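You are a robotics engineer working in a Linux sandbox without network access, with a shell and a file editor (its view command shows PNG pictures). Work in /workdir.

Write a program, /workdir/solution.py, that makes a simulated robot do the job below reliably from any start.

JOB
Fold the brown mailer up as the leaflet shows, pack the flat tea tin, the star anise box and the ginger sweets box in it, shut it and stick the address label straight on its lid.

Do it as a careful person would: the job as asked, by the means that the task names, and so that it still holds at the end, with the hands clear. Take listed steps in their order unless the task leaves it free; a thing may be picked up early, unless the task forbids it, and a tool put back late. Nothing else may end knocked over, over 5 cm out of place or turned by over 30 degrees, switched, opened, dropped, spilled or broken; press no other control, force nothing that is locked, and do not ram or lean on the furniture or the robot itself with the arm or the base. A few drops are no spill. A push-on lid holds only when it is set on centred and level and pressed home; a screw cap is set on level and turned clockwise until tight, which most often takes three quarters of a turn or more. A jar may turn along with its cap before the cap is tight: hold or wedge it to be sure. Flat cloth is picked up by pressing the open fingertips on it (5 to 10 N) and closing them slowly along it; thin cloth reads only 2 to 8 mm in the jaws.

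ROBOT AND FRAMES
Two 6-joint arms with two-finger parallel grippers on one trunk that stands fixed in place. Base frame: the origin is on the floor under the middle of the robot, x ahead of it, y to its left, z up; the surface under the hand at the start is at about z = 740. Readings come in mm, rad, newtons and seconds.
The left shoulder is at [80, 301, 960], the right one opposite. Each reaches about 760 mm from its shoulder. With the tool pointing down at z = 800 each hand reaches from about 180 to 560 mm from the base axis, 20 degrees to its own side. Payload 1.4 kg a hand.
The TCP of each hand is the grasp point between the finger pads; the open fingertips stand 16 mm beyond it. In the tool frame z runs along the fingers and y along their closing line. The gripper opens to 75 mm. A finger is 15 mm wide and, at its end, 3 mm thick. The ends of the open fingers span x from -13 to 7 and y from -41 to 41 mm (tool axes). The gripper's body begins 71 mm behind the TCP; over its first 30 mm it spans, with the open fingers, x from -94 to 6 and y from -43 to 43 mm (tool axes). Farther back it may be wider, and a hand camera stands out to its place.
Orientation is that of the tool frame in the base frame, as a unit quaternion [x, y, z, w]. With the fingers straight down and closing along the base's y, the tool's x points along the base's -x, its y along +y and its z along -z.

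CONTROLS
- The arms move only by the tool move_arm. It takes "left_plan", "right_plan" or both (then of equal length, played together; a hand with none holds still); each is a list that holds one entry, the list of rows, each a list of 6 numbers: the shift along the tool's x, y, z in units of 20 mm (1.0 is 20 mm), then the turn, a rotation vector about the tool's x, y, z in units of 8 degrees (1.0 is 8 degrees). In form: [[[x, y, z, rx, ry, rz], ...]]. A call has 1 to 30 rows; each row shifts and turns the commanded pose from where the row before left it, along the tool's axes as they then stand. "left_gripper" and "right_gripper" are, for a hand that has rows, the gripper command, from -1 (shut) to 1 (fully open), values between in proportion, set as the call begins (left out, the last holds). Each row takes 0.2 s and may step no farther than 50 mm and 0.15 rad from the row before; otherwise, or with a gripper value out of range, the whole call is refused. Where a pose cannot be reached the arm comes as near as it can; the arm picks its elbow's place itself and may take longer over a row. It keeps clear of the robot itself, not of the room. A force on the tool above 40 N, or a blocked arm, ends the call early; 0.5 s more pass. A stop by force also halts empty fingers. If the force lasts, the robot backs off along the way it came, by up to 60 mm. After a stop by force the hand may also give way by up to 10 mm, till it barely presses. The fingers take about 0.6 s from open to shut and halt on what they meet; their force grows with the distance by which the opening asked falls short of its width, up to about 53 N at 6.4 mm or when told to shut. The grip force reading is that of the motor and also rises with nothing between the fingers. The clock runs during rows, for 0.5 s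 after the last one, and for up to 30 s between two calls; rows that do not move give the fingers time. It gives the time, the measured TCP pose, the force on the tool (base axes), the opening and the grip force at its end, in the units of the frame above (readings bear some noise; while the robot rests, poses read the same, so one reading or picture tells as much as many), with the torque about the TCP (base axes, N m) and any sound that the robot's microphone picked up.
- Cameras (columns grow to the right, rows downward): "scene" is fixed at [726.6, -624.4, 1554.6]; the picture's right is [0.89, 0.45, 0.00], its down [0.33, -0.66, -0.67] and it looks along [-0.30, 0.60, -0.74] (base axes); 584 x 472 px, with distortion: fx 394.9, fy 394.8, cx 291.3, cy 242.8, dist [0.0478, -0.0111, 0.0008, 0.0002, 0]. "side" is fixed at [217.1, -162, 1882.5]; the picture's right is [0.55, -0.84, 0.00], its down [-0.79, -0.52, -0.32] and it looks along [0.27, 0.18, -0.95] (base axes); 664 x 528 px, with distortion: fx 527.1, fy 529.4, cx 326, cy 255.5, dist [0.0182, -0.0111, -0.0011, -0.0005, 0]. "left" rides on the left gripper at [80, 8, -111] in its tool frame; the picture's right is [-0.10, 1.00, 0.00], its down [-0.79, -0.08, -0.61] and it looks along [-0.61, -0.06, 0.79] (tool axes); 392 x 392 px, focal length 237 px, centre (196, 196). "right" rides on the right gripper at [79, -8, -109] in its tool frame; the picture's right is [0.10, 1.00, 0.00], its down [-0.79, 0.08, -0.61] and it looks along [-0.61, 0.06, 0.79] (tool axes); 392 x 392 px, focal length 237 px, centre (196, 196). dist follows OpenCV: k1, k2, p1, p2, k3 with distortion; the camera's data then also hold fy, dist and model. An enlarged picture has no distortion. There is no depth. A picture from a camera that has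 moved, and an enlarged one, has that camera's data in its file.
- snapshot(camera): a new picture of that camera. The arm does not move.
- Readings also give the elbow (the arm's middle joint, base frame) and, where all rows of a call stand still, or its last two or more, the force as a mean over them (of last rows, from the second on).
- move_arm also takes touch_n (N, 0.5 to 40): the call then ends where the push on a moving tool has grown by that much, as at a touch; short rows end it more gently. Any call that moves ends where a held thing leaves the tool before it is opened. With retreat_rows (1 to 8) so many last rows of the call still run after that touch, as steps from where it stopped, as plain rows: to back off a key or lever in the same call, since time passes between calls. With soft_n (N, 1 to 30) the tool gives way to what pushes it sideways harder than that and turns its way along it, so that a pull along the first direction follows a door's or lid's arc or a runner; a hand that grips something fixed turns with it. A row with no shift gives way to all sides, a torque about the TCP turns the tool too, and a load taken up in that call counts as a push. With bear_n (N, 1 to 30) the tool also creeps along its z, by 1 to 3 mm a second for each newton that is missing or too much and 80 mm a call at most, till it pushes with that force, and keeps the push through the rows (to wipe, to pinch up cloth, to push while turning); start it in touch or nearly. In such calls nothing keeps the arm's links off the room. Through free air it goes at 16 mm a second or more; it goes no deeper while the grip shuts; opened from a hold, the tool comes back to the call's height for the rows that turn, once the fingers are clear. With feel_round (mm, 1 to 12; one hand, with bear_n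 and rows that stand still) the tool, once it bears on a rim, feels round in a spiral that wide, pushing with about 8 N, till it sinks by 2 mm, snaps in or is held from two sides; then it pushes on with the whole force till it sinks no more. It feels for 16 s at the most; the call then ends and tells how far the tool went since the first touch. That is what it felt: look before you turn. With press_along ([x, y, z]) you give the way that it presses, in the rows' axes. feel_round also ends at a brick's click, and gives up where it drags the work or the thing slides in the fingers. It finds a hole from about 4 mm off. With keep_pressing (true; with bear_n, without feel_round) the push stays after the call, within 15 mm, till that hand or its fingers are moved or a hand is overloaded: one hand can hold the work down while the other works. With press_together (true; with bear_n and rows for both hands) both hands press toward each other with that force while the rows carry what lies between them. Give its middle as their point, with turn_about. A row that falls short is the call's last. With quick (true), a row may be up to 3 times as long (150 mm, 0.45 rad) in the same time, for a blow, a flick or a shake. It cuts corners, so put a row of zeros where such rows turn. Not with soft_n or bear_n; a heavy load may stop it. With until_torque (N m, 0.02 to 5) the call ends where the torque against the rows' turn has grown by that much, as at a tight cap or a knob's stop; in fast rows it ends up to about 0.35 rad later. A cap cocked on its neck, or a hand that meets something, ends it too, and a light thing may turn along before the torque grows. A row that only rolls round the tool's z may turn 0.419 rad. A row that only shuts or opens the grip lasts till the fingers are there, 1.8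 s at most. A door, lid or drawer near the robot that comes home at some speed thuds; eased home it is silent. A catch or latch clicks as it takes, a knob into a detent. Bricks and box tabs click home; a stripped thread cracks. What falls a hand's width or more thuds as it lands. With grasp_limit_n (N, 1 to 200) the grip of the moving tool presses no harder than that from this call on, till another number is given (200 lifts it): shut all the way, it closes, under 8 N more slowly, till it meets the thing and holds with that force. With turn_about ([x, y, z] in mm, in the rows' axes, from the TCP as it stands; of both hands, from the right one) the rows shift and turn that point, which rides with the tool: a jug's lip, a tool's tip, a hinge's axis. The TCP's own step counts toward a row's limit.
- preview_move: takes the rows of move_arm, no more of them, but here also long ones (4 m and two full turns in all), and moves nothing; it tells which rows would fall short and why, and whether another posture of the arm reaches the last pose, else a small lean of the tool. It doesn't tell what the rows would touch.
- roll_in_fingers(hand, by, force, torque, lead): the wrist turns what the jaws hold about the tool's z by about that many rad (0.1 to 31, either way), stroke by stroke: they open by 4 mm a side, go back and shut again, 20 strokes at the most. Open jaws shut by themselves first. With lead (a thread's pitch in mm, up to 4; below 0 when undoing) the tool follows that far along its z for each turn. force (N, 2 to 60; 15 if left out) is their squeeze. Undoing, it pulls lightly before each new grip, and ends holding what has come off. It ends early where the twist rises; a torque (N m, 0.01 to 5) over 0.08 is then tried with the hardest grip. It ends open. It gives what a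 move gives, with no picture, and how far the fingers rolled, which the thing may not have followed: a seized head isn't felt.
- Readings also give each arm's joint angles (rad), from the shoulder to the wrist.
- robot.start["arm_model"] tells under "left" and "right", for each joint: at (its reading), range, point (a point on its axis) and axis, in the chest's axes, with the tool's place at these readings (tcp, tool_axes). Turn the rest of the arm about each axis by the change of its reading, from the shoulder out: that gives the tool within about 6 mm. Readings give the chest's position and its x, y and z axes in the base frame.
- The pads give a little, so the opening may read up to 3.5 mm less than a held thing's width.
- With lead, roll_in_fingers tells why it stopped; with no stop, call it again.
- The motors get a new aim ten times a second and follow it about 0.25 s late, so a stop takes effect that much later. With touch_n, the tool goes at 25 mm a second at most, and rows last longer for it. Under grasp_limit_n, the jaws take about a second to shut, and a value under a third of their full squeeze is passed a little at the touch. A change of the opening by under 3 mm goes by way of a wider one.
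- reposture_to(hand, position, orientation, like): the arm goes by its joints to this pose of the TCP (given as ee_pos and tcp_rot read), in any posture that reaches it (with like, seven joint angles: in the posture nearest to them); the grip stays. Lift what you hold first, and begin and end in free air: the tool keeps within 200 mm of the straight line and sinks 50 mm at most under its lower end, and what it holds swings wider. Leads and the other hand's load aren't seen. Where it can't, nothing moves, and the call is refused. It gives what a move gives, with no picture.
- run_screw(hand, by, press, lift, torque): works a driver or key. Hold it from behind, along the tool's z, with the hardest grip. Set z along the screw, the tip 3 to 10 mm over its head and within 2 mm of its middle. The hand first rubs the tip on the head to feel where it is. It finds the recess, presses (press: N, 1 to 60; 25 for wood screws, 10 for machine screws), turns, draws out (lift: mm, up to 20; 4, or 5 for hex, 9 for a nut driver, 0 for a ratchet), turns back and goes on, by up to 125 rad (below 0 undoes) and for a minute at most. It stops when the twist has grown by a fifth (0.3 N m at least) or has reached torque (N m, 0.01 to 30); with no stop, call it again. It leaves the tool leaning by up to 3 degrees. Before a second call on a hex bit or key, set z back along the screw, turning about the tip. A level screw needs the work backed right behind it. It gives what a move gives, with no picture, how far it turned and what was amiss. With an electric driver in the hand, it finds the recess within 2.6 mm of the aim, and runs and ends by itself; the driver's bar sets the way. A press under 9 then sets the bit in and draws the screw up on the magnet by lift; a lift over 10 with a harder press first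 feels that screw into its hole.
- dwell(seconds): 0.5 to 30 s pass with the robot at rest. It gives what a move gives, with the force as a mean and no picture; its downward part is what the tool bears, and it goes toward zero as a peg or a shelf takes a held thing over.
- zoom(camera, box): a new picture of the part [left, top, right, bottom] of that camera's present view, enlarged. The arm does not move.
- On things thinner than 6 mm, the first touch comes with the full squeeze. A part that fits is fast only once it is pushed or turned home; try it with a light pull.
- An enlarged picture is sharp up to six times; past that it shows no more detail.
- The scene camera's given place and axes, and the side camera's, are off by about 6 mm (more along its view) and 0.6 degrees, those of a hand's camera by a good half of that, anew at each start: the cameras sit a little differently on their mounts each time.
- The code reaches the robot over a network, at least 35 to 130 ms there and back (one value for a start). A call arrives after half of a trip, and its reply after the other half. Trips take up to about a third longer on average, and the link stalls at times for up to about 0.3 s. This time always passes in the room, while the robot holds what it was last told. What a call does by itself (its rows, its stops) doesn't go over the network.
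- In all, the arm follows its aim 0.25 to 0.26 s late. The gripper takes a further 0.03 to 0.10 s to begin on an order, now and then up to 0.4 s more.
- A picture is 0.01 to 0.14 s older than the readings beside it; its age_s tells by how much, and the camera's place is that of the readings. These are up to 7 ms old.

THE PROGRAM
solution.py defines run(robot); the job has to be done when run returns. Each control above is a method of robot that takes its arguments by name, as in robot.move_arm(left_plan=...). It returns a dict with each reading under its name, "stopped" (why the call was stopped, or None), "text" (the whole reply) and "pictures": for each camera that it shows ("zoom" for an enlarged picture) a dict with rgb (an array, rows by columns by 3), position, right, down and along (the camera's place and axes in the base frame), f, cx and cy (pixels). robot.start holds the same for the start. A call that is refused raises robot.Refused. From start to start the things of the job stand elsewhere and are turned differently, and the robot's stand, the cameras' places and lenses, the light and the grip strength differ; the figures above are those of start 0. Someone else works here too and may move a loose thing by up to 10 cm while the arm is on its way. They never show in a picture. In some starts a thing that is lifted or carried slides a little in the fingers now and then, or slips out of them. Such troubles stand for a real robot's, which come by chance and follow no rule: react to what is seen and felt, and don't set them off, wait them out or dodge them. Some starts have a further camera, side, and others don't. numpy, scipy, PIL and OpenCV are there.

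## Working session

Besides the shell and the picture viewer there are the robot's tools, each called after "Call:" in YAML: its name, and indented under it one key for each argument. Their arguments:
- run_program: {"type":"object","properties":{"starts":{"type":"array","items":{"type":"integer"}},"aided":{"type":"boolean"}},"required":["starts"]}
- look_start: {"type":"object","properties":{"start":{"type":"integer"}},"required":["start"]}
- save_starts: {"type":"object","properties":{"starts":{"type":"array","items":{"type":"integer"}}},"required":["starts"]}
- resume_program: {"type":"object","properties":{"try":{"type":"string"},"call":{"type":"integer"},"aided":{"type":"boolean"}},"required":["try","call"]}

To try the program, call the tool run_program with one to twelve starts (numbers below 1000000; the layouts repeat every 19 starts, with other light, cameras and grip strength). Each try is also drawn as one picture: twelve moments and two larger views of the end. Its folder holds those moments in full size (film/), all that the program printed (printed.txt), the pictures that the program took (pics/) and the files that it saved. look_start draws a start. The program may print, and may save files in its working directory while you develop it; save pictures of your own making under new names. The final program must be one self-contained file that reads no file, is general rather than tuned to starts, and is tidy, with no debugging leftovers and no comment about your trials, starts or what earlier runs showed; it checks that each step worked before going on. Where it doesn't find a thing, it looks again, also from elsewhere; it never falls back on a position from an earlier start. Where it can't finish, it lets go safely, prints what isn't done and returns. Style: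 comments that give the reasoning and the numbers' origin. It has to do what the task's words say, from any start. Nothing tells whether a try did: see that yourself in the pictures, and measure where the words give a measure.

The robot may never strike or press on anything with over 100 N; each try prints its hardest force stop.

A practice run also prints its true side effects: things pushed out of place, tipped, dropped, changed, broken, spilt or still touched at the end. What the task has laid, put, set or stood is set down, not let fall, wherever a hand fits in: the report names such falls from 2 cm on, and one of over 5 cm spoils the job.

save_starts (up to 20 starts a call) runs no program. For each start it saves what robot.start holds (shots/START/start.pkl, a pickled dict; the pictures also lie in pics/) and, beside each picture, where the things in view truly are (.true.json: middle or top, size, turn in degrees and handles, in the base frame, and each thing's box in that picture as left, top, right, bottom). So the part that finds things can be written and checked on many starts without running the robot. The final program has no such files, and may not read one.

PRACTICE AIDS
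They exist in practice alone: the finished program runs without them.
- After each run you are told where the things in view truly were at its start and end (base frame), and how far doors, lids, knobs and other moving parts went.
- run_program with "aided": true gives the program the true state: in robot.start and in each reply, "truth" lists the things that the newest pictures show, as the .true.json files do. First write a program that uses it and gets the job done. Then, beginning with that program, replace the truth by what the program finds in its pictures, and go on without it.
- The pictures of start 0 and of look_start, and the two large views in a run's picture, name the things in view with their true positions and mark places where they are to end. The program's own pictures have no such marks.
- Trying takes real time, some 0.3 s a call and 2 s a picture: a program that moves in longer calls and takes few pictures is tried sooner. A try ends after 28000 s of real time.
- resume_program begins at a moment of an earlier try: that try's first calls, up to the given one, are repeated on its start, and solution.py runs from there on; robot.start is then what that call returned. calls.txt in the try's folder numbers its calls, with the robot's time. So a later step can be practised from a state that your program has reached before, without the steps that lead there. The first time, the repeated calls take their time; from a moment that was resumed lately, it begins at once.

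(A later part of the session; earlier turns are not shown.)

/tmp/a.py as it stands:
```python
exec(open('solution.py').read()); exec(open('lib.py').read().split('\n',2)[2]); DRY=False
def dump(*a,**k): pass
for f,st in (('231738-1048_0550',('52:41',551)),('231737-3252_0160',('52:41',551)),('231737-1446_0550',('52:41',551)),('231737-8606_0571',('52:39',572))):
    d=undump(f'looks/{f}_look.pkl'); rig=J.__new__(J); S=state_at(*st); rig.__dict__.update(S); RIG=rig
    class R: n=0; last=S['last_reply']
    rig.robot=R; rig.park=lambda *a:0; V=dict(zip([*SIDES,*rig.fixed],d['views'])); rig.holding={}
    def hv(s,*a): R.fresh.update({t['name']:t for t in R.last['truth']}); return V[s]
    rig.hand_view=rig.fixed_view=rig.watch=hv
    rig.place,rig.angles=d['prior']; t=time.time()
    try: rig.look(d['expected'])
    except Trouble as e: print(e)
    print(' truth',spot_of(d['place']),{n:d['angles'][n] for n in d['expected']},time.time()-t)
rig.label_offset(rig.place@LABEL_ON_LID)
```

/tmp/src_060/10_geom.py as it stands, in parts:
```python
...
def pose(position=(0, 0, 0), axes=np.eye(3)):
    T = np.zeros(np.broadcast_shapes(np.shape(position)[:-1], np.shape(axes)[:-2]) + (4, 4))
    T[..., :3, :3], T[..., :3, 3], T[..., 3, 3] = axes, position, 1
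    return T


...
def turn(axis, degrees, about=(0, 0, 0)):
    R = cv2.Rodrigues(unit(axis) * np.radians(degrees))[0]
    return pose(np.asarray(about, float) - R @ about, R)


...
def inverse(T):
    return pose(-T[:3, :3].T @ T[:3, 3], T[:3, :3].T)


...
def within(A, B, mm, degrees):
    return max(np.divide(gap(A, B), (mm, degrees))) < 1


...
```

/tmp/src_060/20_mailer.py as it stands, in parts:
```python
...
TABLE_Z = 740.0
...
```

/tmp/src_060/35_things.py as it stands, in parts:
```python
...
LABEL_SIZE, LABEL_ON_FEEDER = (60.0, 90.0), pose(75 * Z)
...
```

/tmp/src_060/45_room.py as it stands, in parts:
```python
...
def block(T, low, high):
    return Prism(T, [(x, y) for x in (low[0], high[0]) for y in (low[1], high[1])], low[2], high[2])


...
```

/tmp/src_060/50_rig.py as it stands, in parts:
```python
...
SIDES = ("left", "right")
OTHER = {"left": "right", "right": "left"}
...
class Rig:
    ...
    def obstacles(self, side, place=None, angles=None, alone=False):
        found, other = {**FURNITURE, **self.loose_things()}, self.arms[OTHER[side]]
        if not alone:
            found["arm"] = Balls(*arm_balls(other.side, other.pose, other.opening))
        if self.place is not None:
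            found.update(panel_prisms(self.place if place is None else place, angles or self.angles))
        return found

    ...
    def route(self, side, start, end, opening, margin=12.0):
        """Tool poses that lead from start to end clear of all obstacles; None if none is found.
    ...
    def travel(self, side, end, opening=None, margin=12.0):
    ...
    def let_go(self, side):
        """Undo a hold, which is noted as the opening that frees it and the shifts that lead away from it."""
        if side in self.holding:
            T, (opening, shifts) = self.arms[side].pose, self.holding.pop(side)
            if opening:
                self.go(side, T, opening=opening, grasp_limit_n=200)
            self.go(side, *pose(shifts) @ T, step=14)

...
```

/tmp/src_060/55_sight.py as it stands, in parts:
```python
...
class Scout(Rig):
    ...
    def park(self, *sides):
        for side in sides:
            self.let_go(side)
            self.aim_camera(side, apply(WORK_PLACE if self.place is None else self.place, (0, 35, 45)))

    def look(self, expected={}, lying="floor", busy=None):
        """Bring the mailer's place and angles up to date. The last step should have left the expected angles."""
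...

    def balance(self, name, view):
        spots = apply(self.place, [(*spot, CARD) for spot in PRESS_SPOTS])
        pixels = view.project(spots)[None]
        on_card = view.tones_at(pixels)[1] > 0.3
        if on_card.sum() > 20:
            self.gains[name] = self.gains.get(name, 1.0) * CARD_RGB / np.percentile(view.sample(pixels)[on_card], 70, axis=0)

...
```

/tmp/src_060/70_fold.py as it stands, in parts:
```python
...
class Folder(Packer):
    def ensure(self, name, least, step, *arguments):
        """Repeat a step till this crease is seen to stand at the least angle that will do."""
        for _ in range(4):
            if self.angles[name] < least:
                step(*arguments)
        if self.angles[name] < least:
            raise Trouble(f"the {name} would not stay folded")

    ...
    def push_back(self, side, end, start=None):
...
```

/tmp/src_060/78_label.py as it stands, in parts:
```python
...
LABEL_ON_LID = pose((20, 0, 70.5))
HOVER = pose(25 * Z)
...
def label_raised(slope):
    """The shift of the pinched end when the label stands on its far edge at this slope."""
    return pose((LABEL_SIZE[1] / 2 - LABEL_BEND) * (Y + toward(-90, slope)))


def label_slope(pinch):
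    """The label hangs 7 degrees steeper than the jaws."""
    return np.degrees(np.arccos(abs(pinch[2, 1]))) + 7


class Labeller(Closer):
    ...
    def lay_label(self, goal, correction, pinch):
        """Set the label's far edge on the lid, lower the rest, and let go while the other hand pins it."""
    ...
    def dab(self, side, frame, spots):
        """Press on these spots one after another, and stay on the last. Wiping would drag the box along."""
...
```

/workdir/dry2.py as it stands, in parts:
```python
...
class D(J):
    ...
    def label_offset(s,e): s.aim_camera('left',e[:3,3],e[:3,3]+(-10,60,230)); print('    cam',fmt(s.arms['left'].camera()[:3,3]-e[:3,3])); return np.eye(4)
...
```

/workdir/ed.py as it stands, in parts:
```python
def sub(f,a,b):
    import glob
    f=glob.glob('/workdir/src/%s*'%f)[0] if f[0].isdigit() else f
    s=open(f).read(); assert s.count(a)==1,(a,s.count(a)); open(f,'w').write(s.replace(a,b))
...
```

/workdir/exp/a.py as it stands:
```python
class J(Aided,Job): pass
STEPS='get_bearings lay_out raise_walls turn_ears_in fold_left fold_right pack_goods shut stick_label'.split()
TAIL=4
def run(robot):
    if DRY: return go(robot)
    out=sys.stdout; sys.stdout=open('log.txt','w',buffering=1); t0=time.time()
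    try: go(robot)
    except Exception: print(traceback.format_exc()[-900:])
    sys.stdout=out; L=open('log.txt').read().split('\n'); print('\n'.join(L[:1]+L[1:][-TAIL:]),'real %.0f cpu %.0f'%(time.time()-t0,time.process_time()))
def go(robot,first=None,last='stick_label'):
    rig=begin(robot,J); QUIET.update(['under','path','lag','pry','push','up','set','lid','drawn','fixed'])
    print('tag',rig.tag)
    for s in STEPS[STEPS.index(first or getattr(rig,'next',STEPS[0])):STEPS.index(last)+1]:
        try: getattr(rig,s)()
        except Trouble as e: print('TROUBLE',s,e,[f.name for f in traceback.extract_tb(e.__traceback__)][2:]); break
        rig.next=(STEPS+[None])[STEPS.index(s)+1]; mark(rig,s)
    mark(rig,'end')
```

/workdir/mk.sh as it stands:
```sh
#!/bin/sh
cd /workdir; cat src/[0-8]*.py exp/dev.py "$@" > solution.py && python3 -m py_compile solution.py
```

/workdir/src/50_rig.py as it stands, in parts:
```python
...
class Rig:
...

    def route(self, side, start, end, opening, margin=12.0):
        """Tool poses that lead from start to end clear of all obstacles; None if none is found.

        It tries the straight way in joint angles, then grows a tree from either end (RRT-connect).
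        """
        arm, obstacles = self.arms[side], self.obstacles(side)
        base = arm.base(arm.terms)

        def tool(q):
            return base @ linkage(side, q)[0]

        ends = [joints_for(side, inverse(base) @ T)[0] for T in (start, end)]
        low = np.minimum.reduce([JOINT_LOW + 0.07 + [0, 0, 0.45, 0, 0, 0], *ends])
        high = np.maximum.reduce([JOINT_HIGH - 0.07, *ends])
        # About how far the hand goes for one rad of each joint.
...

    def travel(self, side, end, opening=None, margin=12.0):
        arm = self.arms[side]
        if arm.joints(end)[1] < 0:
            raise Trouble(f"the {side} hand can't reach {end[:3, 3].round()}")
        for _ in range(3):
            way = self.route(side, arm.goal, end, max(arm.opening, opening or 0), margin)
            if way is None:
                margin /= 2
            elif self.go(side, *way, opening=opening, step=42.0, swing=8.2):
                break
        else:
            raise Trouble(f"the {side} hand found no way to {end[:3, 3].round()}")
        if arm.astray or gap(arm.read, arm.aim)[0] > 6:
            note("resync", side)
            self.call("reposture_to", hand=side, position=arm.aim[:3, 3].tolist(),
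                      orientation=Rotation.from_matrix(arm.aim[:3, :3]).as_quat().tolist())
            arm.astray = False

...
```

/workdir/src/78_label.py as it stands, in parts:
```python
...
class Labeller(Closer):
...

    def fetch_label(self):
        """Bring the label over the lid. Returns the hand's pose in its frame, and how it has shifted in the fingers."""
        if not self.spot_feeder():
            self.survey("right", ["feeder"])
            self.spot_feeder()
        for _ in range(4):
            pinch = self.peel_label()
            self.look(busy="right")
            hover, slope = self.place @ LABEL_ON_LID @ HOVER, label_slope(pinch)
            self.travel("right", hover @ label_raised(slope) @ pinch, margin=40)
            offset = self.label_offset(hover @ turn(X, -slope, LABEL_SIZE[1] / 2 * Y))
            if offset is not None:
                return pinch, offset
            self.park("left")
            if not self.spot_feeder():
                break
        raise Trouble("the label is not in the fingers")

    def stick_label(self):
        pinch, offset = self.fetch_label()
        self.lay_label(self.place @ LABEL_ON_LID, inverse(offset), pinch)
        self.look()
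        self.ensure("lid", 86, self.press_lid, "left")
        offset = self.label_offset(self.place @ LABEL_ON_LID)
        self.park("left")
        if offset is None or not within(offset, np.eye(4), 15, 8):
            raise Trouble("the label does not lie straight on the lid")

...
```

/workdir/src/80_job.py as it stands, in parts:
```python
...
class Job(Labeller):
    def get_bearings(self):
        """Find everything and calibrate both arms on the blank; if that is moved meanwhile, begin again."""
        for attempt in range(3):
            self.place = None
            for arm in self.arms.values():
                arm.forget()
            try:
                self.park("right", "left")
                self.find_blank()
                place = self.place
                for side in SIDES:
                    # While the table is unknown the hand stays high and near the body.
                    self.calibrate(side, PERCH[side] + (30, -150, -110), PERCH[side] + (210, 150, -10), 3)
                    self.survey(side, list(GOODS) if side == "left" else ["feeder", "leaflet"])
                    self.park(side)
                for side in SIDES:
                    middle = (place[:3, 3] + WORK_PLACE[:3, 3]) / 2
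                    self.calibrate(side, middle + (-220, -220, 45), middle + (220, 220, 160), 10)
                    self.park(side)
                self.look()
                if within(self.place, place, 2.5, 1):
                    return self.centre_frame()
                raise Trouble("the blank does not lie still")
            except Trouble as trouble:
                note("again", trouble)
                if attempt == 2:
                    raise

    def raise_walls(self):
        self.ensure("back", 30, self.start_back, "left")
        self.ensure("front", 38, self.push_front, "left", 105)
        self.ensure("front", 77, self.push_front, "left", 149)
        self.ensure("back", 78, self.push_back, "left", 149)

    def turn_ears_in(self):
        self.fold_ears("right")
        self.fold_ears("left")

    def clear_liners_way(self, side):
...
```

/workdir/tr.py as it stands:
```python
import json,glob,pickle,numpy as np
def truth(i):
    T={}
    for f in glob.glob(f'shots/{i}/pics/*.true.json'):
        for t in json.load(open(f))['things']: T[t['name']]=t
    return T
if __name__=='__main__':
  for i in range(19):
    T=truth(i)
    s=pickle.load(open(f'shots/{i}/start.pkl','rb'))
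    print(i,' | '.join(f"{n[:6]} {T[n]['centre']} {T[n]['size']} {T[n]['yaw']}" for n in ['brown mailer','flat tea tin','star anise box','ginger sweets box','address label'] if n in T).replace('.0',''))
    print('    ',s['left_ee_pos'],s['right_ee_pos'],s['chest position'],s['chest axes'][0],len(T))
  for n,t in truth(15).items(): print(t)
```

```bash
cd /workdir && cat ed.py && cat > /tmp/e.py <<'E'
from ed import *
sub('50','def route(self, side, start, end, opening, margin=12.0):','def route(self, side, start, end, opening, margin=12.0, avoid={}):')
sub('50','arm, obstacles = self.arms[side], self.obstacles(side)\n        base','arm, obstacles = self.arms[side], {**self.obstacles(side), **avoid}\n        base')
sub('50','def travel(self, side, end, opening=None, margin=12.0):','def travel(self, side, end, opening=None, margin=12.0, avoid={}):')
sub('50','max(arm.opening, opening or 0), margin)','max(arm.opening, opening or 0), margin, avoid)')
sub('78','''    def fetch_label(self):''','''    def hover_label(self, pinch):
        """Hold the label over its place on the lid. Returns the pose at which it should then hang."""
        hover, slope = self.place @ LABEL_ON_LID @ HOVER, label_slope(pinch)
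        # It hangs up to 75 mm below the fingers, and would take the box along if it touched its side.
        low_air = block(pose(TABLE_Z * Z), (200, -1000, 0), (1000, 1000, 115))
        self.travel("right", hover @ label_raised(slope) @ pinch, margin=40, avoid={"low air": low_air})
        return hover @ turn(X, -slope, LABEL_SIZE[1] / 2 * Y)

    def fetch_label(self):''')
sub('78','''            hover, slope = self.place @ LABEL_ON_LID @ HOVER, label_slope(pinch)
            self.travel("right", hover @ label_raised(slope) @ pinch, margin=40)
            offset = self.label_offset(hover @ turn(X, -slope, LABEL_SIZE[1] / 2 * Y))
''','''            offset = self.label_offset(self.hover_label(pinch))
''')
sub('78','''        self.lay_label(self.place @ LABEL_ON_LID, inverse(offset), pinch)
        self.look()
''','''        for _ in range(4):
            if self.stayed(6, 3, busy="right"):
                break
            self.hover_label(pinch)
        self.lay_label(self.place @ LABEL_ON_LID, inverse(offset), pinch)
        for _ in range(3):
            self.dab("left", self.place @ LABEL_ON_LID, [(x, y) for y in (38, 20, 0, -22, -38) for x in (21, 0, -21)])
            self.let_go("left")
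            if self.stayed(20, 10):
                break
''')
sub('78','''        self.park(side)
        self.dab(OTHER[side], goal, [(x, y) for y in (38, 20, 0, -22, -38) for x in (21, 0, -21)])
        self.let_go(OTHER[side])
''','''        self.park(side)
''')
sub('55','''    def balance(self''','''    def stayed(self, mm, degrees, busy=None):
        """Look at the mailer, and tell whether it is still about where it was."""
        before = self.place
        self.look(busy=busy)
        return within(before, self.place, mm, degrees)

    def balance(self''')
sub('80','''        self.ensure("back", 78, self.push_back, "left", 149)
''','''        self.ensure("back", 78, self.push_back, "left", 149)
        # Once its ears are turned in the back can't be creased any farther, and under 83 degrees they block the rims.
        for least in (85.5, 84):
            if self.angles["back"] < least:
                self.push_back("left", 149)
''')
sub('80','''                self.look()
                if within(self.place, place, 2.5, 1):''','''                if self.stayed(2.5, 1):''')
sub('80','''                place = self.place
                for side in SIDES:
                    # While''','''                for side in SIDES:
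                    # While''')
sub('80','middle = (place[:3, 3] +','middle = (self.place[:3, 3] +')
E
PYTHONPATH=. python3 /tmp/e.py; cat dry2.py; grep -n "self.place" src/55_sight.py | sed -n 1,30p | cut -c1-150
```

```text
def sub(f,a,b):
    import glob
    f=glob.glob('/workdir/src/%s*'%f)[0] if f[0].isdigit() else f
    s=open(f).read(); assert s.count(a)==1,(a,s.count(a)); open(f,'w').write(s.replace(a,b))
def between(f,a,b,new):
    import glob
    f=glob.glob('/workdir/src/%s*'%f)[0] if f[0].isdigit() else f
    s=open(f).read(); i=s.index(a); j=s.index(b,i) if b else len(s); open(f,'w').write(s[:i]+new+s[j:])
"""dry2.py layouts... : whole pipeline on ideal kinematics"""
import sys,json
from tr import truth as tt
exec(open('solution.py').read()); DRY=True
if os.environ.get('WP'): WORK_PLACE=level_pose(*eval(os.environ['WP']))
exec(open('lib.py').read().split('\n',2)[2])
src=open('dry.py').read(); exec(src[src.index('class Mock'):src.index('t0=time')])
LEAF={0:(700,-219,-84),1:(593,-330,-110),2:(714,-268,-85),3:(579,-457,-72),4:(649,-294,-83),5:(602,-430,-89),6:(670,-439,-101),7:(720,-267,-96),8:(709,-424,-96),9:(769,-390,-91),10:(700,-300,-90),11:(662,-321,-88),12:(652,-221,-87),13:(599,-290,-109),14:(694,-366,-104),15:(662,-330,-90),16:(673,-579,-78),17:(633,-380,-98),18:(706,-161,-91)}
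class D(J):
    def spot_good(s,name,near,reach):
        if reach==54: s.things[name]=near
        return True
    def holds(s,name): return True
    def on_table(s,p): return (p[...,0]>270)&(p[...,1]<680)
    def spot_feeder(s): near=s.things['feeder']@LABEL_ON_FEEDER; s.aim_camera('right',near[:3,3],near[:3,3]+215*Z+95*unit((ARM_BASE['right']-near[:3,3])*(1,1,0))); return True
    def label_offset(s,e): s.aim_camera('left',e[:3,3],e[:3,3]+(-10,60,230)); print('    cam',fmt(s.arms['left'].camera()[:3,3]-e[:3,3])); return np.eye(4)
    def draw_near(s,name): a=s.things[name]; J.draw_near(s,name); print('    drew',name[:4],fmt(a[:2,3]),'->',fmt(s.things[name][:2,3]))
    def transfer(s,name,*a): J.transfer(s,name,*a); print('    moved',name[:4],fmt(s.things[name][:2,3])) if a[1]==50 else 0
    def carry(s,side,places,*a): print('    carry',fmt(spot_of(places[-1]))) if len(places)==1 and a else 0; J.carry(s,side,places,*a)
    def drag(s,g): print('    drag',fmt(g[:2,3]),int(heading(g[:3,0]))); J.drag(s,g)
_mv=Rig.move; NEAR={}
def mv(s,paths,*a,**k):
    if 'right' in paths and s.label_waits:
        P=[s.arms['right'].goal]+list(paths['right']); P=np.array([blend(a_,b_,t) for a_,b_ in zip(P,P[1:]) for t in(.25,.5,.75,1)])
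        m_,r_=arm_balls('right',P,s.arms['right'].opening); F=s.things['feeder']
        for n_,o in(('label',block(F,(-30,-45,74),(30,45,76))),('feeder',obstacle('feeder',F)),('leaflet',obstacle('leaflet',s.things['leaflet']))):
            c=(o.distance(m_)-r_).min(); NEAR[n_]=min(NEAR.get(n_,(999,)),(round(c),'/'.join(f.name for f in traceback.extract_stack()[-5:-2])))
    return _mv(s,paths,*a,**k)
Rig.move=mv
for i in map(int,sys.argv[3:]):
    st0=pickle.load(open(f'shots/{i}/start.pkl','rb')); T=tt(i)
    m=Mock.__new__(Mock); m.t=0; m.n=0; m.truth=[]; m.start=st0; m.op={h:75 for h in SIDES}
    RIG=rig=D(m); CAL=[('52:39',85),('52:41',168),('52:45',163),('52:47',170),('52:50',155),('52:56',221),('52:49',133)]; cal=state_at(*CAL[i%7])['arms']; [setattr(rig.arms[h],'terms',cal[h].terms) for h in SIDES]; m.T={h:rig.arms[h].aim for h in SIDES}; m.last=st0; m.hook=lambda:0
    lp=lambda n:level_pose(*T[n]['centre'][:2],740,T[n]['yaw'])
    rig.place=lp('brown mailer') if sys.argv[1]=='lay_out' else WORK_PLACE; rig.angles=dict.fromkeys(list(PANELS)[1:],0.)
    rig.things={**{n:lp(n) if sys.argv[1]=='lay_out' else level_pose(330+110*k,480,740,110) for k,n in enumerate(GOODS)},'feeder':lp('address label'),'leaflet':level_pose(*LEAF[i][:2],740,LEAF[i][2])}
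    if sys.argv[1]=='stick_label': rig.angles=dict.fromkeys(rig.angles,90.)
    if sys.argv[1] in('shut','pack_goods'): rig.locked={'left wall':90.}; rig.angles={n:0. if n.split()[-1] in('lid','flap','wing') else 90. for n in rig.angles}
    if sys.argv[1]=='fold_right': rig.angles.update({'front':90.,'back':85.,'right wall':10.,'right front ear':80.,'right back ear':80.}); rig.locked={'left '+k:v for k,v in LOCKED_SIDE.items()}; rig.angles.update(rig.locked)
    QUIET.update(['under','path','lag','pry']); 
    if os.environ.get('V'): QUIET.remove('path')
    print('== layout',i,fmt(rig.place[:2,3]),T['brown mailer']['yaw']); t0=time.time()
    try:
        rig.park('right','left')
        if sys.argv[1]=='fold_right': U=pose(apply(rig.place,(-90,-6,20)))@pose(axes=rig.place[:3,:3])@turn(X,25)@hand((0,0,0),-Z,Y); U=max((U,U@turn(Z,180,TIP)),key=lambda u:rig.arms['left'].joints(u)[1]); rig.go('left',U,opening=24); rig.holding['left']=22,[65*Z]
        for s in STEPS[STEPS.index(sys.argv[1]):STEPS.index(sys.argv[2])+1]: getattr(rig,s)()
    except Trouble as e: print('    TROUBLE',e,[f.name for f in traceback.extract_tb(e.__traceback__)][1:])
    print('    %d calls %.0f s cpu %.0f'%(m.n,m.t,time.time()-t0),*[f'{k} {v[0]} {v[1]};' for k,v in NEAR.items() if v[0]<15]); NEAR.clear()
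70:            self.aim_camera(side, apply(WORK_PLACE if self.place is None else self.place, (0, 35, 45)))
74:        guess = spot_of(self.place @ folded(self.angles)[lying])
76:        self.place = laid(guess, self.angles, lying)
80:        views += [self.fixed_view(name, apply(self.place, (0, 50, 60)), 290) for name in self.fixed if name in self.gains]
83:                views += [self.watch(side, self.place[:3, 3], PERCH[side] + (0, 300 * attempt - 750, 60)) for side in free]
87:                self.place, self.angles = laid(spot, angles, lying), {**angles, **self.locked}
93:        before = self.place
95:        return within(before, self.place, mm, degrees)
98:        spots = apply(self.place, [(*spot, CARD) for spot in PRESS_SPOTS])
109:            self.place, shares = LOOKS["blank"].seek(views, *HAUNTS["blank"])
113:            self.place = None
120:            view = self.fixed_view(name, apply(self.place, 80 * Y))
123:                view.camera = self.place @ fit[0]
130:        spot, yaw = self.place[:2, 3], heading(self.place[:3, 0])
135:        arm, place, known = self.arms[side], self.place, len(self.arms[side].sightings)
182:        self.place, self.table_seen = back @ self.place, apply(back, self.table_seen)
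```

```bash
cd /workdir && ./mk.sh exp/a.py && OMP_NUM_THREADS=1 python3 dry2.py stick_label stick_label $(seq 0 18) 2>&1 | grep -v cam | cut -c1-170
```

```text
== layout 0 412,105 118.0
    30 calls 91 s cpu 2
== layout 1 412,105 -105.0
    r take the label cost max 6.1 at 0, mean 0.9
    30 calls 94 s cpu 2
== layout 2 412,105 -91.0
    30 calls 94 s cpu 2
== layout 3 412,105 -121.0
    30 calls 97 s cpu 2
== layout 4 412,105 -82.0
    30 calls 94 s cpu 2
== layout 5 412,105 -101.0
    30 calls 95 s cpu 2
== layout 6 412,105 -89.0
    r take the label cost max 8.5 at 7, mean 1.1
    30 calls 95 s cpu 3
== layout 7 412,105 -120.0
    30 calls 97 s cpu 3
== layout 8 412,105 -116.0
    30 calls 96 s cpu 3
== layout 9 412,105 -52.0
    r take the label cost max 2.0 at 7, mean 0.3
    30 calls 94 s cpu 3
== layout 10 412,105 -109.0
    30 calls 95 s cpu 2
== layout 11 412,105 -118.0
    30 calls 92 s cpu 2
== layout 12 412,105 -97.0
    30 calls 97 s cpu 2
== layout 13 412,105 -56.0
    30 calls 91 s cpu 2
== layout 14 412,105 -54.0
    r take the label cost max 2.4 at 7, mean 0.4
    30 calls 94 s cpu 4
== layout 15 412,105 -132.0
    30 calls 94 s cpu 3
== layout 16 412,105 -116.0
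    r take the label cost max 2.0 at 7, mean 0.4
    31 calls 96 s cpu 3
== layout 17 412,105 -107.0
    30 calls 95 s cpu 4
== layout 18 412,105 164.0
    30 calls 93 s cpu 4
```

Call:
run_program:
  starts: [99,100,101,103,104,107,108,110,111,112,113,115]
  aided: true

```text
start 99: the program ran to its end; ended at 1359 s after 573 calls; force stops 0; side effects: none; picture: runs/063_start99/film.png
truly, at the start (base frame, mm): brown mailer middle [428.0, 95.0, 741.0], turned -82.0 degrees; flat tea tin middle [436.0, 382.0, 748.0], turned 7.0 degrees; brown mailer inside top [432.0, 95.0, 743.0], turned -82.0 degrees; star anise box middle [437.0, 534.0, 748.0], turned -7.0 degrees; ginger sweets box middle [537.0, 342.0, 748.0], turned -10.0 degrees; address label middle [394.0, -282.0, 815.0], turned -84.0 degrees; brown mailer left front ear middle [322.0, 198.0, 741.0], turned to -0.0 degrees (shut 90.0, open 0.0); brown mailer left inner wall middle [401.0, 296.0, 741.0], turned to 0.0 degrees (shut 90.0, open 0.0); brown mailer left wall top middle [406.0, 259.0, 741.0], turned to 0.0 degrees (shut 90.0, open 0.0); label feeder middle [432.0, -278.0, 777.0], turned -84.0 degrees; brown mailer left outer wall middle [411.0, 222.0, 741.0], turned to -0.0 degrees (shut 90.0, open 0.0); brown mailer front wall middle [336.0, 82.0, 741.0], turned to 0.0 degrees (shut 90.0, open 0.0); brown mailer left back ear middle [504.0, 223.0, 741.0], turned to 0.0 degrees (shut 90.0, open 0.0); brown mailer back wall middle [521.0, 107.0, 741.0], turned to -0.0 degrees (shut 90.0, open 0.0); brown mailer right inner wall middle [456.0, -106.0, 741.0], turned to 0.0 degrees (shut 90.0, open 0.0); brown mailer left lid wing middle [598.0, 227.0, 741.0],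 turned to 0.0 degrees (shut 90.0, open 0.0)
truly, at the end (base frame, mm): brown mailer middle [400.0, 97.0, 741.0], turned -73.0 degrees; flat tea tin middle [407.0, 67.0, 751.0], turned 107.0 degrees; brown mailer inside top [404.0, 98.0, 743.0], turned -73.0 degrees; star anise box middle [391.0, 128.0, 751.0], turned -73.0 degrees; ginger sweets box middle [399.0, 100.0, 768.0], turned -73.0 degrees; address label middle [407.0, 74.0, 810.0], turned -72.0 degrees; brown mailer left wall top middle [373.0, 183.0, 811.0], turned to 81.9 degrees (shut 90.0, open 0.0); brown mailer right wall top middle [427.0, 11.0, 811.0], turned to 81.4 degrees (shut 90.0, open 0.0); brown mailer left front ear middle [342.0, 173.0, 775.0], turned to 89.5 degrees (shut 90.0, open 0.0); brown mailer left lid wing middle [377.0, 176.0, 782.0], turned to 89.2 degrees (shut 90.0, open 0.0); brown mailer left outer wall middle [372.0, 186.0, 776.0], turned to 89.7 degrees (shut 90.0, open 0.0); brown mailer left inner wall middle [374.0, 179.0, 777.0], turned to 97.5 degrees (shut 90.0, open 0.0); brown mailer right front ear middle [395.0, 1.0, 775.0], turned to 89.5 degrees (shut 90.0, open 0.0); brown mailer left back ear middle [404.0, 192.0, 774.0], turned to 89.5 degrees (shut 90.0, open 0.0); brown mailer right lid wing middle [425.0, 19.0, 782.0], turned to 90.4 degrees (shut 90.0, open 0.0); brown mailer right inner wall middle [426.0, 14.0, 778.0], turned to 98.0 degrees (shut 90.0, open 0.0)
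truly, parts that move: brown mailer left front ear turns from 90 (shut) to 0 (open) degrees: -0 at the start, -10.5 to 151 on the way, 89.5 at the end; brown mailer left inner wall turns from 90 (shut) to 0 (open) degrees: 0 at the start, 0 to 100.8 on the way, 97.5 at the end; brown mailer left wall top turns from 90 (shut) to 0 (open) degrees: 0 at the start, 0 to 99.1 on the way, 81.9 at the end; brown mailer left outer wall turns from 90 (shut) to 0 (open) degrees: -0 at the start, -0 to 90.4 on the way, 89.7 at the end; brown mailer front wall turns from 90 (shut) to 0 (open) degrees: 0 at the start, 0 to 141.4 on the way, 89.1 at the end; brown mailer left back ear turns from 90 (shut) to 0 (open) degrees: 0 at the start, -27.8 to 146.2 on the way, 89.5 at the end; brown mailer back wall turns from 90 (shut) to 0 (open) degrees: -0 at the start, -0.4 to 148.1 on the way, 91.1 at the end; brown mailer right inner wall turns from 90 (shut) to 0 (open) degrees: 0 at the start, 0 to 109.7 on the way, 98 at the end
tag 240102-4271
    label at [ 1.4  0.4 -0.1] [100.]
#572 == stick_label t=1358: box 400,97,741 y-73
#573 == end t=1359: box 400,97,741 y-73 back=91 flap=88 front=89 LBear=90 LFear=90 Lliner=98 Lrim=82 Lwall=90 Lwing=89 lid=91 RBear=90 RFear=90 Rliner=98 Rrim=81 Rwall=90 Rwing=90
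 real 1927 cpu 202

start 100: the program ran to its end; ended at 1300 s after 570 calls; force stops 0; side effects: none; picture: runs/063_start100/film.png
truly, at the start (base frame, mm): brown mailer middle [351.0, 77.0, 741.0], turned -101.0 degrees; flat tea tin middle [356.0, 367.0, 748.0], turned 117.0 degrees; brown mailer inside top [355.0, 76.0, 743.0], turned -101.0 degrees; star anise box middle [499.0, 462.0, 748.0], turned 99.0 degrees; ginger sweets box middle [572.0, 297.0, 748.0], turned -51.0 degrees; address label middle [388.0, -320.0, 815.0], turned -79.0 degrees; brown mailer right front ear middle [238.0, -20.0, 741.0], turned to -0.0 degrees (shut 90.0, open 0.0); brown mailer right outer wall middle [327.0, -49.0, 741.0], turned to -0.0 degrees (shut 90.0, open 0.0); brown mailer right wall top middle [319.0, -86.0, 741.0], turned to 0.0 degrees (shut 90.0, open 0.0); brown mailer right inner wall middle [312.0, -123.0, 741.0], turned to 0.0 degrees (shut 90.0, open 0.0); brown mailer front wall middle [259.0, 94.0, 741.0], turned to 0.0 degrees (shut 90.0, open 0.0); brown mailer right back ear middle [419.0, -55.0, 741.0], turned to 0.0 degrees (shut 90.0, open 0.0); brown mailer back wall middle [443.0, 59.0, 741.0], turned to -0.0 degrees (shut 90.0, open 0.0); brown mailer left front ear middle [283.0, 208.0, 741.0], turned to -0.0 degrees (shut 90.0, open 0.0); brown mailer left outer wall middle [375.0, 202.0, 741.0], turned to -0.0 degrees (shut 90.0, open 0.0); brown mailer right lid wing middle [513.0, -64.0, 741.0], turned to 0.0 degrees (shut 90.0, open 0.0)
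truly, at the end (base frame, mm): brown mailer middle [395.0, 101.0, 741.0], turned -72.0 degrees; brown mailer inside top [399.0, 102.0, 743.0], turned -72.0 degrees; address label middle [404.0, 82.0, 810.0], turned -72.0 degrees; brown mailer left wall top middle [368.0, 187.0, 811.0], turned to 81.8 degrees (shut 90.0, open 0.0); brown mailer left front ear middle [336.0, 177.0, 775.0], turned to 89.5 degrees (shut 90.0, open 0.0); brown mailer left lid wing middle [371.0, 180.0, 782.0], turned to 89.2 degrees (shut 90.0, open 0.0); brown mailer left outer wall middle [367.0, 190.0, 776.0], turned to 89.7 degrees (shut 90.0, open 0.0); brown mailer right wall top middle [422.0, 15.0, 811.0], turned to 81.0 degrees (shut 90.0, open 0.0); brown mailer left inner wall middle [369.0, 184.0, 778.0], turned to 97.6 degrees (shut 90.0, open 0.0); brown mailer left back ear middle [398.0, 197.0, 774.0], turned to 89.5 degrees (shut 90.0, open 0.0); brown mailer right front ear middle [391.0, 5.0, 775.0], turned to 89.5 degrees (shut 90.0, open 0.0); brown mailer right lid wing middle [421.0, 24.0, 782.0], turned to 91.6 degrees (shut 90.0, open 0.0); brown mailer lid middle [395.0, 101.0, 808.0], turned to 91.2 degrees (shut 90.0, open 0.0); brown mailer right inner wall middle [421.0, 19.0, 778.0], turned to 98.4 degrees (shut 90.0, open 0.0); brown mailer front wall middle [338.0, 83.0, 776.0], turned to 89.1 degrees (shut 90.0, open 0.0); brown mailer right outer wall middle [423.0, 12.0, 776.0], turned to 89.7 degrees (shut 90.0, open 0.0)
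truly, parts that move: brown mailer right front ear turns from 90 (shut) to 0 (open) degrees: -0 at the start, -13 to 148.9 on the way, 89.5 at the end; brown mailer right outer wall turns from 90 (shut) to 0 (open) degrees: -0 at the start, -0.2 to 90.4 on the way, 89.7 at the end; brown mailer right wall top turns from 90 (shut) to 0 (open) degrees: 0 at the start, 0 to 98.3 on the way, 81 at the end; brown mailer right inner wall turns from 90 (shut) to 0 (open) degrees: 0 at the start, 0 to 109 on the way, 98.4 at the end; brown mailer front wall turns from 90 (shut) to 0 (open) degrees: 0 at the start, 0 to 142.6 on the way, 89.1 at the end; brown mailer right back ear turns from 90 (shut) to 0 (open) degrees: 0 at the start, -25 to 144.3 on the way, 89.5 at the end; brown mailer back wall turns from 90 (shut) to 0 (open) degrees: -0 at the start, -0.4 to 146.9 on the way, 91.1 at the end; brown mailer left front ear turns from 90 (shut) to 0 (open) degrees: -0 at the start, -13 to 149.6 on the way, 89.5 at the end
tag 240102-0599
    label at [1.4 4.7 0.3] [99.5]
#569 == stick_label t=1299: box 395,101,741 y-72
#570 == end t=1300: box 395,101,741 y-72 back=91 flap=88 front=89 LBear=90 LFear=90 Lliner=98 Lrim=82 Lwall=90 Lwing=89 lid=91 RBear=90 RFear=90 Rliner=98 Rrim=81 Rwall=90 Rwing=92
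 real 1848 cpu 184

start 101: the program ran to its end; ended at 1464 s after 626 calls; force stops 0; side effects: none; picture: runs/063_start101/film.png
truly, at the start (base frame, mm): brown mailer middle [403.0, -96.0, 741.0], turned -89.0 degrees; flat tea tin middle [365.0, 266.0, 748.0], turned -105.0 degrees; brown mailer inside top [407.0, -96.0, 743.0], turned -89.0 degrees; star anise box middle [488.0, 184.0, 748.0], turned -97.0 degrees; ginger sweets box middle [514.0, 320.0, 748.0], turned -96.0 degrees; address label middle [457.0, -408.0, 815.0], turned -60.0 degrees; brown mailer front wall middle [310.0, -97.0, 741.0], turned to 0.0 degrees (shut 90.0, open 0.0); brown mailer left front ear middle [309.0, 19.0, 741.0], turned to -0.0 degrees (shut 90.0, open 0.0); brown mailer right front ear middle [312.0, -213.0, 741.0], turned to -0.0 degrees (shut 90.0, open 0.0); brown mailer left outer wall middle [402.0, 32.0, 741.0], turned to -0.0 degrees (shut 90.0, open 0.0); brown mailer right outer wall middle [404.0, -224.0, 741.0], turned to -0.0 degrees (shut 90.0, open 0.0); brown mailer back wall middle [496.0, -95.0, 741.0], turned to -0.0 degrees (shut 90.0, open 0.0); brown mailer left wall top middle [401.0, 70.0, 741.0], turned to 0.0 degrees (shut 90.0, open 0.0); brown mailer right wall top middle [404.0, -262.0, 741.0], turned to 0.0 degrees (shut 90.0, open 0.0); brown mailer left back ear middle [494.0, 21.0, 741.0], turned to 0.0 degrees (shut 90.0, open 0.0); brown mailer right back ear middle [496.0, -212.0, 741.0], turned to 0.0 degrees (shut 90.0, open 0.0)
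truly, at the end (base frame, mm): brown mailer middle [390.0, 106.0, 741.0], turned -72.0 degrees; flat tea tin middle [399.0, 77.0, 751.0], turned -72.0 degrees; brown mailer inside top [394.0, 107.0, 743.0], turned -72.0 degrees; star anise box middle [379.0, 137.0, 751.0], turned -72.0 degrees; ginger sweets box middle [389.0, 113.0, 768.0], turned -72.0 degrees; address label middle [398.0, 84.0, 810.0], turned -70.0 degrees; brown mailer left wall top middle [362.0, 192.0, 811.0], turned to 80.7 degrees (shut 90.0, open 0.0); brown mailer left front ear middle [331.0, 182.0, 775.0], turned to 89.5 degrees (shut 90.0, open 0.0); brown mailer left lid wing middle [366.0, 185.0, 783.0], turned to 89.2 degrees (shut 90.0, open 0.0); brown mailer left outer wall middle [361.0, 195.0, 776.0], turned to 89.7 degrees (shut 90.0, open 0.0); brown mailer left inner wall middle [363.0, 188.0, 778.0], turned to 98.6 degrees (shut 90.0, open 0.0); brown mailer right wall top middle [418.0, 20.0, 811.0], turned to 80.3 degrees (shut 90.0, open 0.0); brown mailer left back ear middle [393.0, 202.0, 774.0], turned to 89.5 degrees (shut 90.0, open 0.0); brown mailer right front ear middle [386.0, 10.0, 775.0], turned to 89.5 degrees (shut 90.0, open 0.0); brown mailer lid middle [390.0, 106.0, 808.0], turned to 91.1 degrees (shut 90.0, open 0.0); brown mailer right lid wing middle [416.0, 29.0, 783.0], turned to 92.5 degrees (shut 90.0, open 0.0)
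truly, parts that move: brown mailer front wall turns from 90 (shut) to 0 (open) degrees: 0 at the start, 0 to 142 on the way, 89.1 at the end; brown mailer left front ear turns from 90 (shut) to 0 (open) degrees: -0 at the start, -11.8 to 145.2 on the way, 89.5 at the end; brown mailer right front ear turns from 90 (shut) to 0 (open) degrees: -0 at the start, -11.8 to 146.6 on the way, 89.5 at the end; brown mailer left outer wall turns from 90 (shut) to 0 (open) degrees: -0 at the start, -0 to 90.4 on the way, 89.7 at the end; brown mailer right outer wall turns from 90 (shut) to 0 (open) degrees: -0 at the start, -0.2 to 90.4 on the way, 89.7 at the end; brown mailer back wall turns from 90 (shut) to 0 (open) degrees: -0 at the start, -0.4 to 144.7 on the way, 91.1 at the end; brown mailer left wall top turns from 90 (shut) to 0 (open) degrees: 0 at the start, -0.2 to 97.9 on the way, 80.7 at the end; brown mailer right wall top turns from 90 (shut) to 0 (open) degrees: 0 at the start, 0 to 95.5 on the way, 80.3 at the end
tag 240102-4356
    label at [4.3 1.  1.3] [100.]
#625 == stick_label t=1463: box 390,106,741 y-72
#626 == end t=1464: box 390,106,741 y-72 back=91 flap=88 front=89 LBear=90 LFear=90 Lliner=99 Lrim=81 Lwall=90 Lwing=89 lid=91 RBear=90 RFear=90 Rliner=99 Rrim=80 Rwall=90 Rwing=92
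 real 2085 cpu 216

start 103: the program ran to its end; ended at 1372 s after 590 calls; force stops 0; side effects: none; picture: runs/063_start103/film.png
truly, at the start (base frame, mm): brown mailer middle [456.0, -79.0, 741.0], turned -116.0 degrees; flat tea tin middle [448.0, 245.0, 748.0], turned -2.0 degrees; brown mailer inside top [459.0, -80.0, 743.0], turned -116.0 degrees; star anise box middle [548.0, 341.0, 748.0], turned 79.0 degrees; ginger sweets box middle [558.0, 229.0, 748.0], turned 142.0 degrees; address label middle [444.0, -363.0, 815.0], turned -108.0 degrees; label feeder middle [481.0, -375.0, 777.0], turned -108.0 degrees; brown mailer right inner wall middle [368.0, -262.0, 741.0], turned to 0.0 degrees (shut 90.0, open 0.0); brown mailer right wall top middle [384.0, -228.0, 741.0], turned to 0.0 degrees (shut 90.0, open 0.0); brown mailer right outer wall middle [400.0, -194.0, 741.0], turned to -0.0 degrees (shut 90.0, open 0.0); brown mailer right front ear middle [322.0, -144.0, 741.0], turned to -0.0 degrees (shut 90.0, open 0.0); brown mailer right back ear middle [489.0, -223.0, 741.0], turned to 0.0 degrees (shut 90.0, open 0.0); brown mailer right lid wing middle [577.0, -256.0, 741.0], turned to 0.0 degrees (shut 90.0, open 0.0)
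truly, at the end (base frame, mm): brown mailer middle [393.0, 104.0, 741.0], turned -71.0 degrees; flat tea tin middle [402.0, 75.0, 751.0], turned -71.0 degrees; brown mailer inside top [397.0, 106.0, 743.0], turned -71.0 degrees; star anise box middle [381.0, 134.0, 751.0], turned 109.0 degrees; ginger sweets box middle [392.0, 106.0, 768.0], turned 109.0 degrees; address label middle [397.0, 84.0, 810.0], turned -69.0 degrees; brown mailer left wall top middle [363.0, 189.0, 811.0], turned to 80.7 degrees (shut 90.0, open 0.0); brown mailer left front ear middle [332.0, 178.0, 775.0], turned to 89.5 degrees (shut 90.0, open 0.0); brown mailer left lid wing middle [367.0, 182.0, 783.0], turned to 89.2 degrees (shut 90.0, open 0.0); brown mailer left outer wall middle [362.0, 193.0, 776.0], turned to 89.7 degrees (shut 90.0, open 0.0); brown mailer left inner wall middle [364.0, 186.0, 778.0], turned to 98.6 degrees (shut 90.0, open 0.0); brown mailer right wall top middle [422.0, 19.0, 811.0], turned to 82.7 degrees (shut 90.0, open 0.0); brown mailer left back ear middle [393.0, 200.0, 774.0], turned to 89.5 degrees (shut 90.0, open 0.0); brown mailer right front ear middle [391.0, 8.0, 775.0], turned to 89.5 degrees (shut 90.0, open 0.0); brown mailer lid middle [393.0, 104.0, 808.0], turned to 91.1 degrees (shut 90.0, open 0.0); brown mailer right lid wing middle [420.0, 29.0, 783.0], turned to 93.6 degrees (shut 90.0, open 0.0)
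truly, parts that move: brown mailer right inner wall turns from 90 (shut) to 0 (open) degrees: 0 at the start, 0 to 99.5 on the way, 96.6 at the end; brown mailer right wall top turns from 90 (shut) to 0 (open) degrees: 0 at the start, 0 to 98.1 on the way, 82.7 at the end; brown mailer right outer wall turns from 90 (shut) to 0 (open) degrees: -0 at the start, -0.2 to 90.4 on the way, 89.6 at the end; brown mailer right front ear turns from 90 (shut) to 0 (open) degrees: -0 at the start, -12.5 to 149.4 on the way, 89.5 at the end; brown mailer right back ear turns from 90 (shut) to 0 (open) degrees: 0 at the start, -25.7 to 146.7 on the way, 89.5 at the end; brown mailer right lid wing turns from 90 (shut) to 0 (open) degrees: 0 at the start, 0 to 157.9 on the way, 93.6 at the end; brown mailer front wall turns from 90 (shut) to 0 (open) degrees: 0 at the start, 0 to 142.3 on the way, 89.1 at the end; brown mailer left front ear turns from 90 (shut) to 0 (open) degrees: -0 at the start, -12.5 to 154 on the way, 89.5 at the end
tag 240102-0150
    label at [-0.3 -2.1  1. ] [100.]
#589 == stick_label t=1370: box 393,104,741 y-71
#590 == end t=1372: box 393,104,741 y-71 back=91 flap=88 front=89 LBear=90 LFear=90 Lliner=99 Lrim=81 Lwall=90 Lwing=89 lid=91 RBear=90 RFear=90 Rliner=97 Rrim=83 Rwall=90 Rwing=94
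 real 1918 cpu 201

start 104: the program ran to its end; ended at 1413 s after 589 calls; force stops 0; side effects: none; picture: runs/063_start104/film.png
truly, at the start (base frame, mm): brown mailer middle [420.0, -100.0, 741.0], turned -52.0 degrees; flat tea tin middle [385.0, 172.0, 748.0], turned -117.0 degrees; brown mailer inside top [423.0, -98.0, 743.0], turned -52.0 degrees; star anise box middle [449.0, 340.0, 748.0], turned 46.0 degrees; ginger sweets box middle [513.0, 212.0, 748.0], turned 125.0 degrees; address label middle [355.0, -408.0, 815.0], turned -52.0 degrees; brown mailer front wall middle [346.0, -158.0, 741.0], turned to 0.0 degrees (shut 90.0, open 0.0); brown mailer left inner wall middle [294.0, 59.0, 741.0], turned to 0.0 degrees (shut 90.0, open 0.0); brown mailer left front ear middle [275.0, -66.0, 741.0], turned to -0.0 degrees (shut 90.0, open 0.0); brown mailer left wall top middle [317.0, 30.0, 741.0], turned to -0.0 degrees (shut 90.0, open 0.0); brown mailer left outer wall middle [341.0, 0.0, 741.0], turned to -0.0 degrees (shut 90.0, open 0.0); brown mailer left back ear middle [420.0, 48.0, 741.0], turned to 0.0 degrees (shut 90.0, open 0.0); brown mailer right front ear middle [419.0, -249.0, 741.0], turned to -0.0 degrees (shut 90.0, open 0.0); brown mailer left lid wing middle [499.0, 99.0, 741.0], turned to 0.0 degrees (shut 90.0, open 0.0); brown mailer right outer wall middle [499.0, -201.0, 741.0], turned to -0.0 degrees (shut 90.0, open 0.0); label feeder middle [385.0, -385.0, 777.0], turned -52.0 degrees
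truly, at the end (base frame, mm): brown mailer middle [392.0, 94.0, 741.0], turned -72.0 degrees; flat tea tin middle [401.0, 68.0, 751.0], turned -72.0 degrees; brown mailer inside top [396.0, 96.0, 743.0], turned -72.0 degrees; star anise box middle [380.0, 128.0, 751.0], turned 107.0 degrees; ginger sweets box middle [392.0, 100.0, 768.0], turned 109.0 degrees; address label middle [355.0, -408.0, 815.0], turned -52.0 degrees; brown mailer left wall top middle [364.0, 180.0, 811.0], turned to 81.9 degrees (shut 90.0, open 0.0); brown mailer left lid wing middle [366.0, 172.0, 788.0], turned to 89.8 degrees (shut 90.0, open 0.0); brown mailer right wall top middle [420.0, 9.0, 811.0], turned to 82.1 degrees (shut 90.0, open 0.0); brown mailer left front ear middle [333.0, 170.0, 775.0], turned to 89.5 degrees (shut 90.0, open 0.0); brown mailer left outer wall middle [363.0, 183.0, 776.0], turned to 89.7 degrees (shut 90.0, open 0.0); brown mailer left inner wall middle [365.0, 177.0, 777.0], turned to 97.4 degrees (shut 90.0, open 0.0); brown mailer right front ear middle [388.0, -1.0, 775.0], turned to 89.5 degrees (shut 90.0, open 0.0); brown mailer left back ear middle [395.0, 190.0, 774.0], turned to 89.5 degrees (shut 90.0, open 0.0); brown mailer right lid wing middle [417.0, 16.0, 788.0], turned to 89.1 degrees (shut 90.0, open 0.0); brown mailer tuck flap middle [339.0, 77.0, 787.0], turned to 93.3 degrees (shut 90.0, open 0.0)
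truly, parts that move: brown mailer front wall turns from 90 (shut) to 0 (open) degrees: 0 at the start, 0 to 142.3 on the way, 89.4 at the end; brown mailer left inner wall turns from 90 (shut) to 0 (open) degrees: 0 at the start, 0 to 110.4 on the way, 97.4 at the end; brown mailer left front ear turns from 90 (shut) to 0 (open) degrees: -0 at the start, -12.5 to 148.8 on the way, 89.5 at the end; brown mailer left wall top turns from 90 (shut) to 0 (open) degrees: -0 at the start, -0.2 to 99 on the way, 81.9 at the end; brown mailer left outer wall turns from 90 (shut) to 0 (open) degrees: -0 at the start, -0 to 90.4 on the way, 89.7 at the end; brown mailer left back ear turns from 90 (shut) to 0 (open) degrees: 0 at the start, -24.8 to 143.3 on the way, 89.5 at the end; brown mailer right front ear turns from 90 (shut) to 0 (open) degrees: -0 at the start, -12.5 to 149.3 on the way, 89.5 at the end; brown mailer left lid wing turns from 90 (shut) to 0 (open) degrees: 0 at the start, -21.2 to 151.6 on the way, 89.8 at the end
tag 240102-4681
#588 look press_: 381,97,-72 sh 63 lid=85 flap=92
TROUBLE shut the lid would not stay folded ['ensure']
#589 == end t=1413: box 392,94,741 y-72 back=90 flap=93 front=89 LBear=90 LFear=90 Lliner=97 Lrim=82 Lwall=90 Lwing=90 lid=86 RBear=90 RFear=90 Rliner=97 Rrim=82 Rwall=90 Rwing=89
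 real 1978 cpu 232

start 107: the program ran to its end; ended at 1421 s after 603 calls; force stops 0; side effects: none; picture: runs/063_start107/film.png
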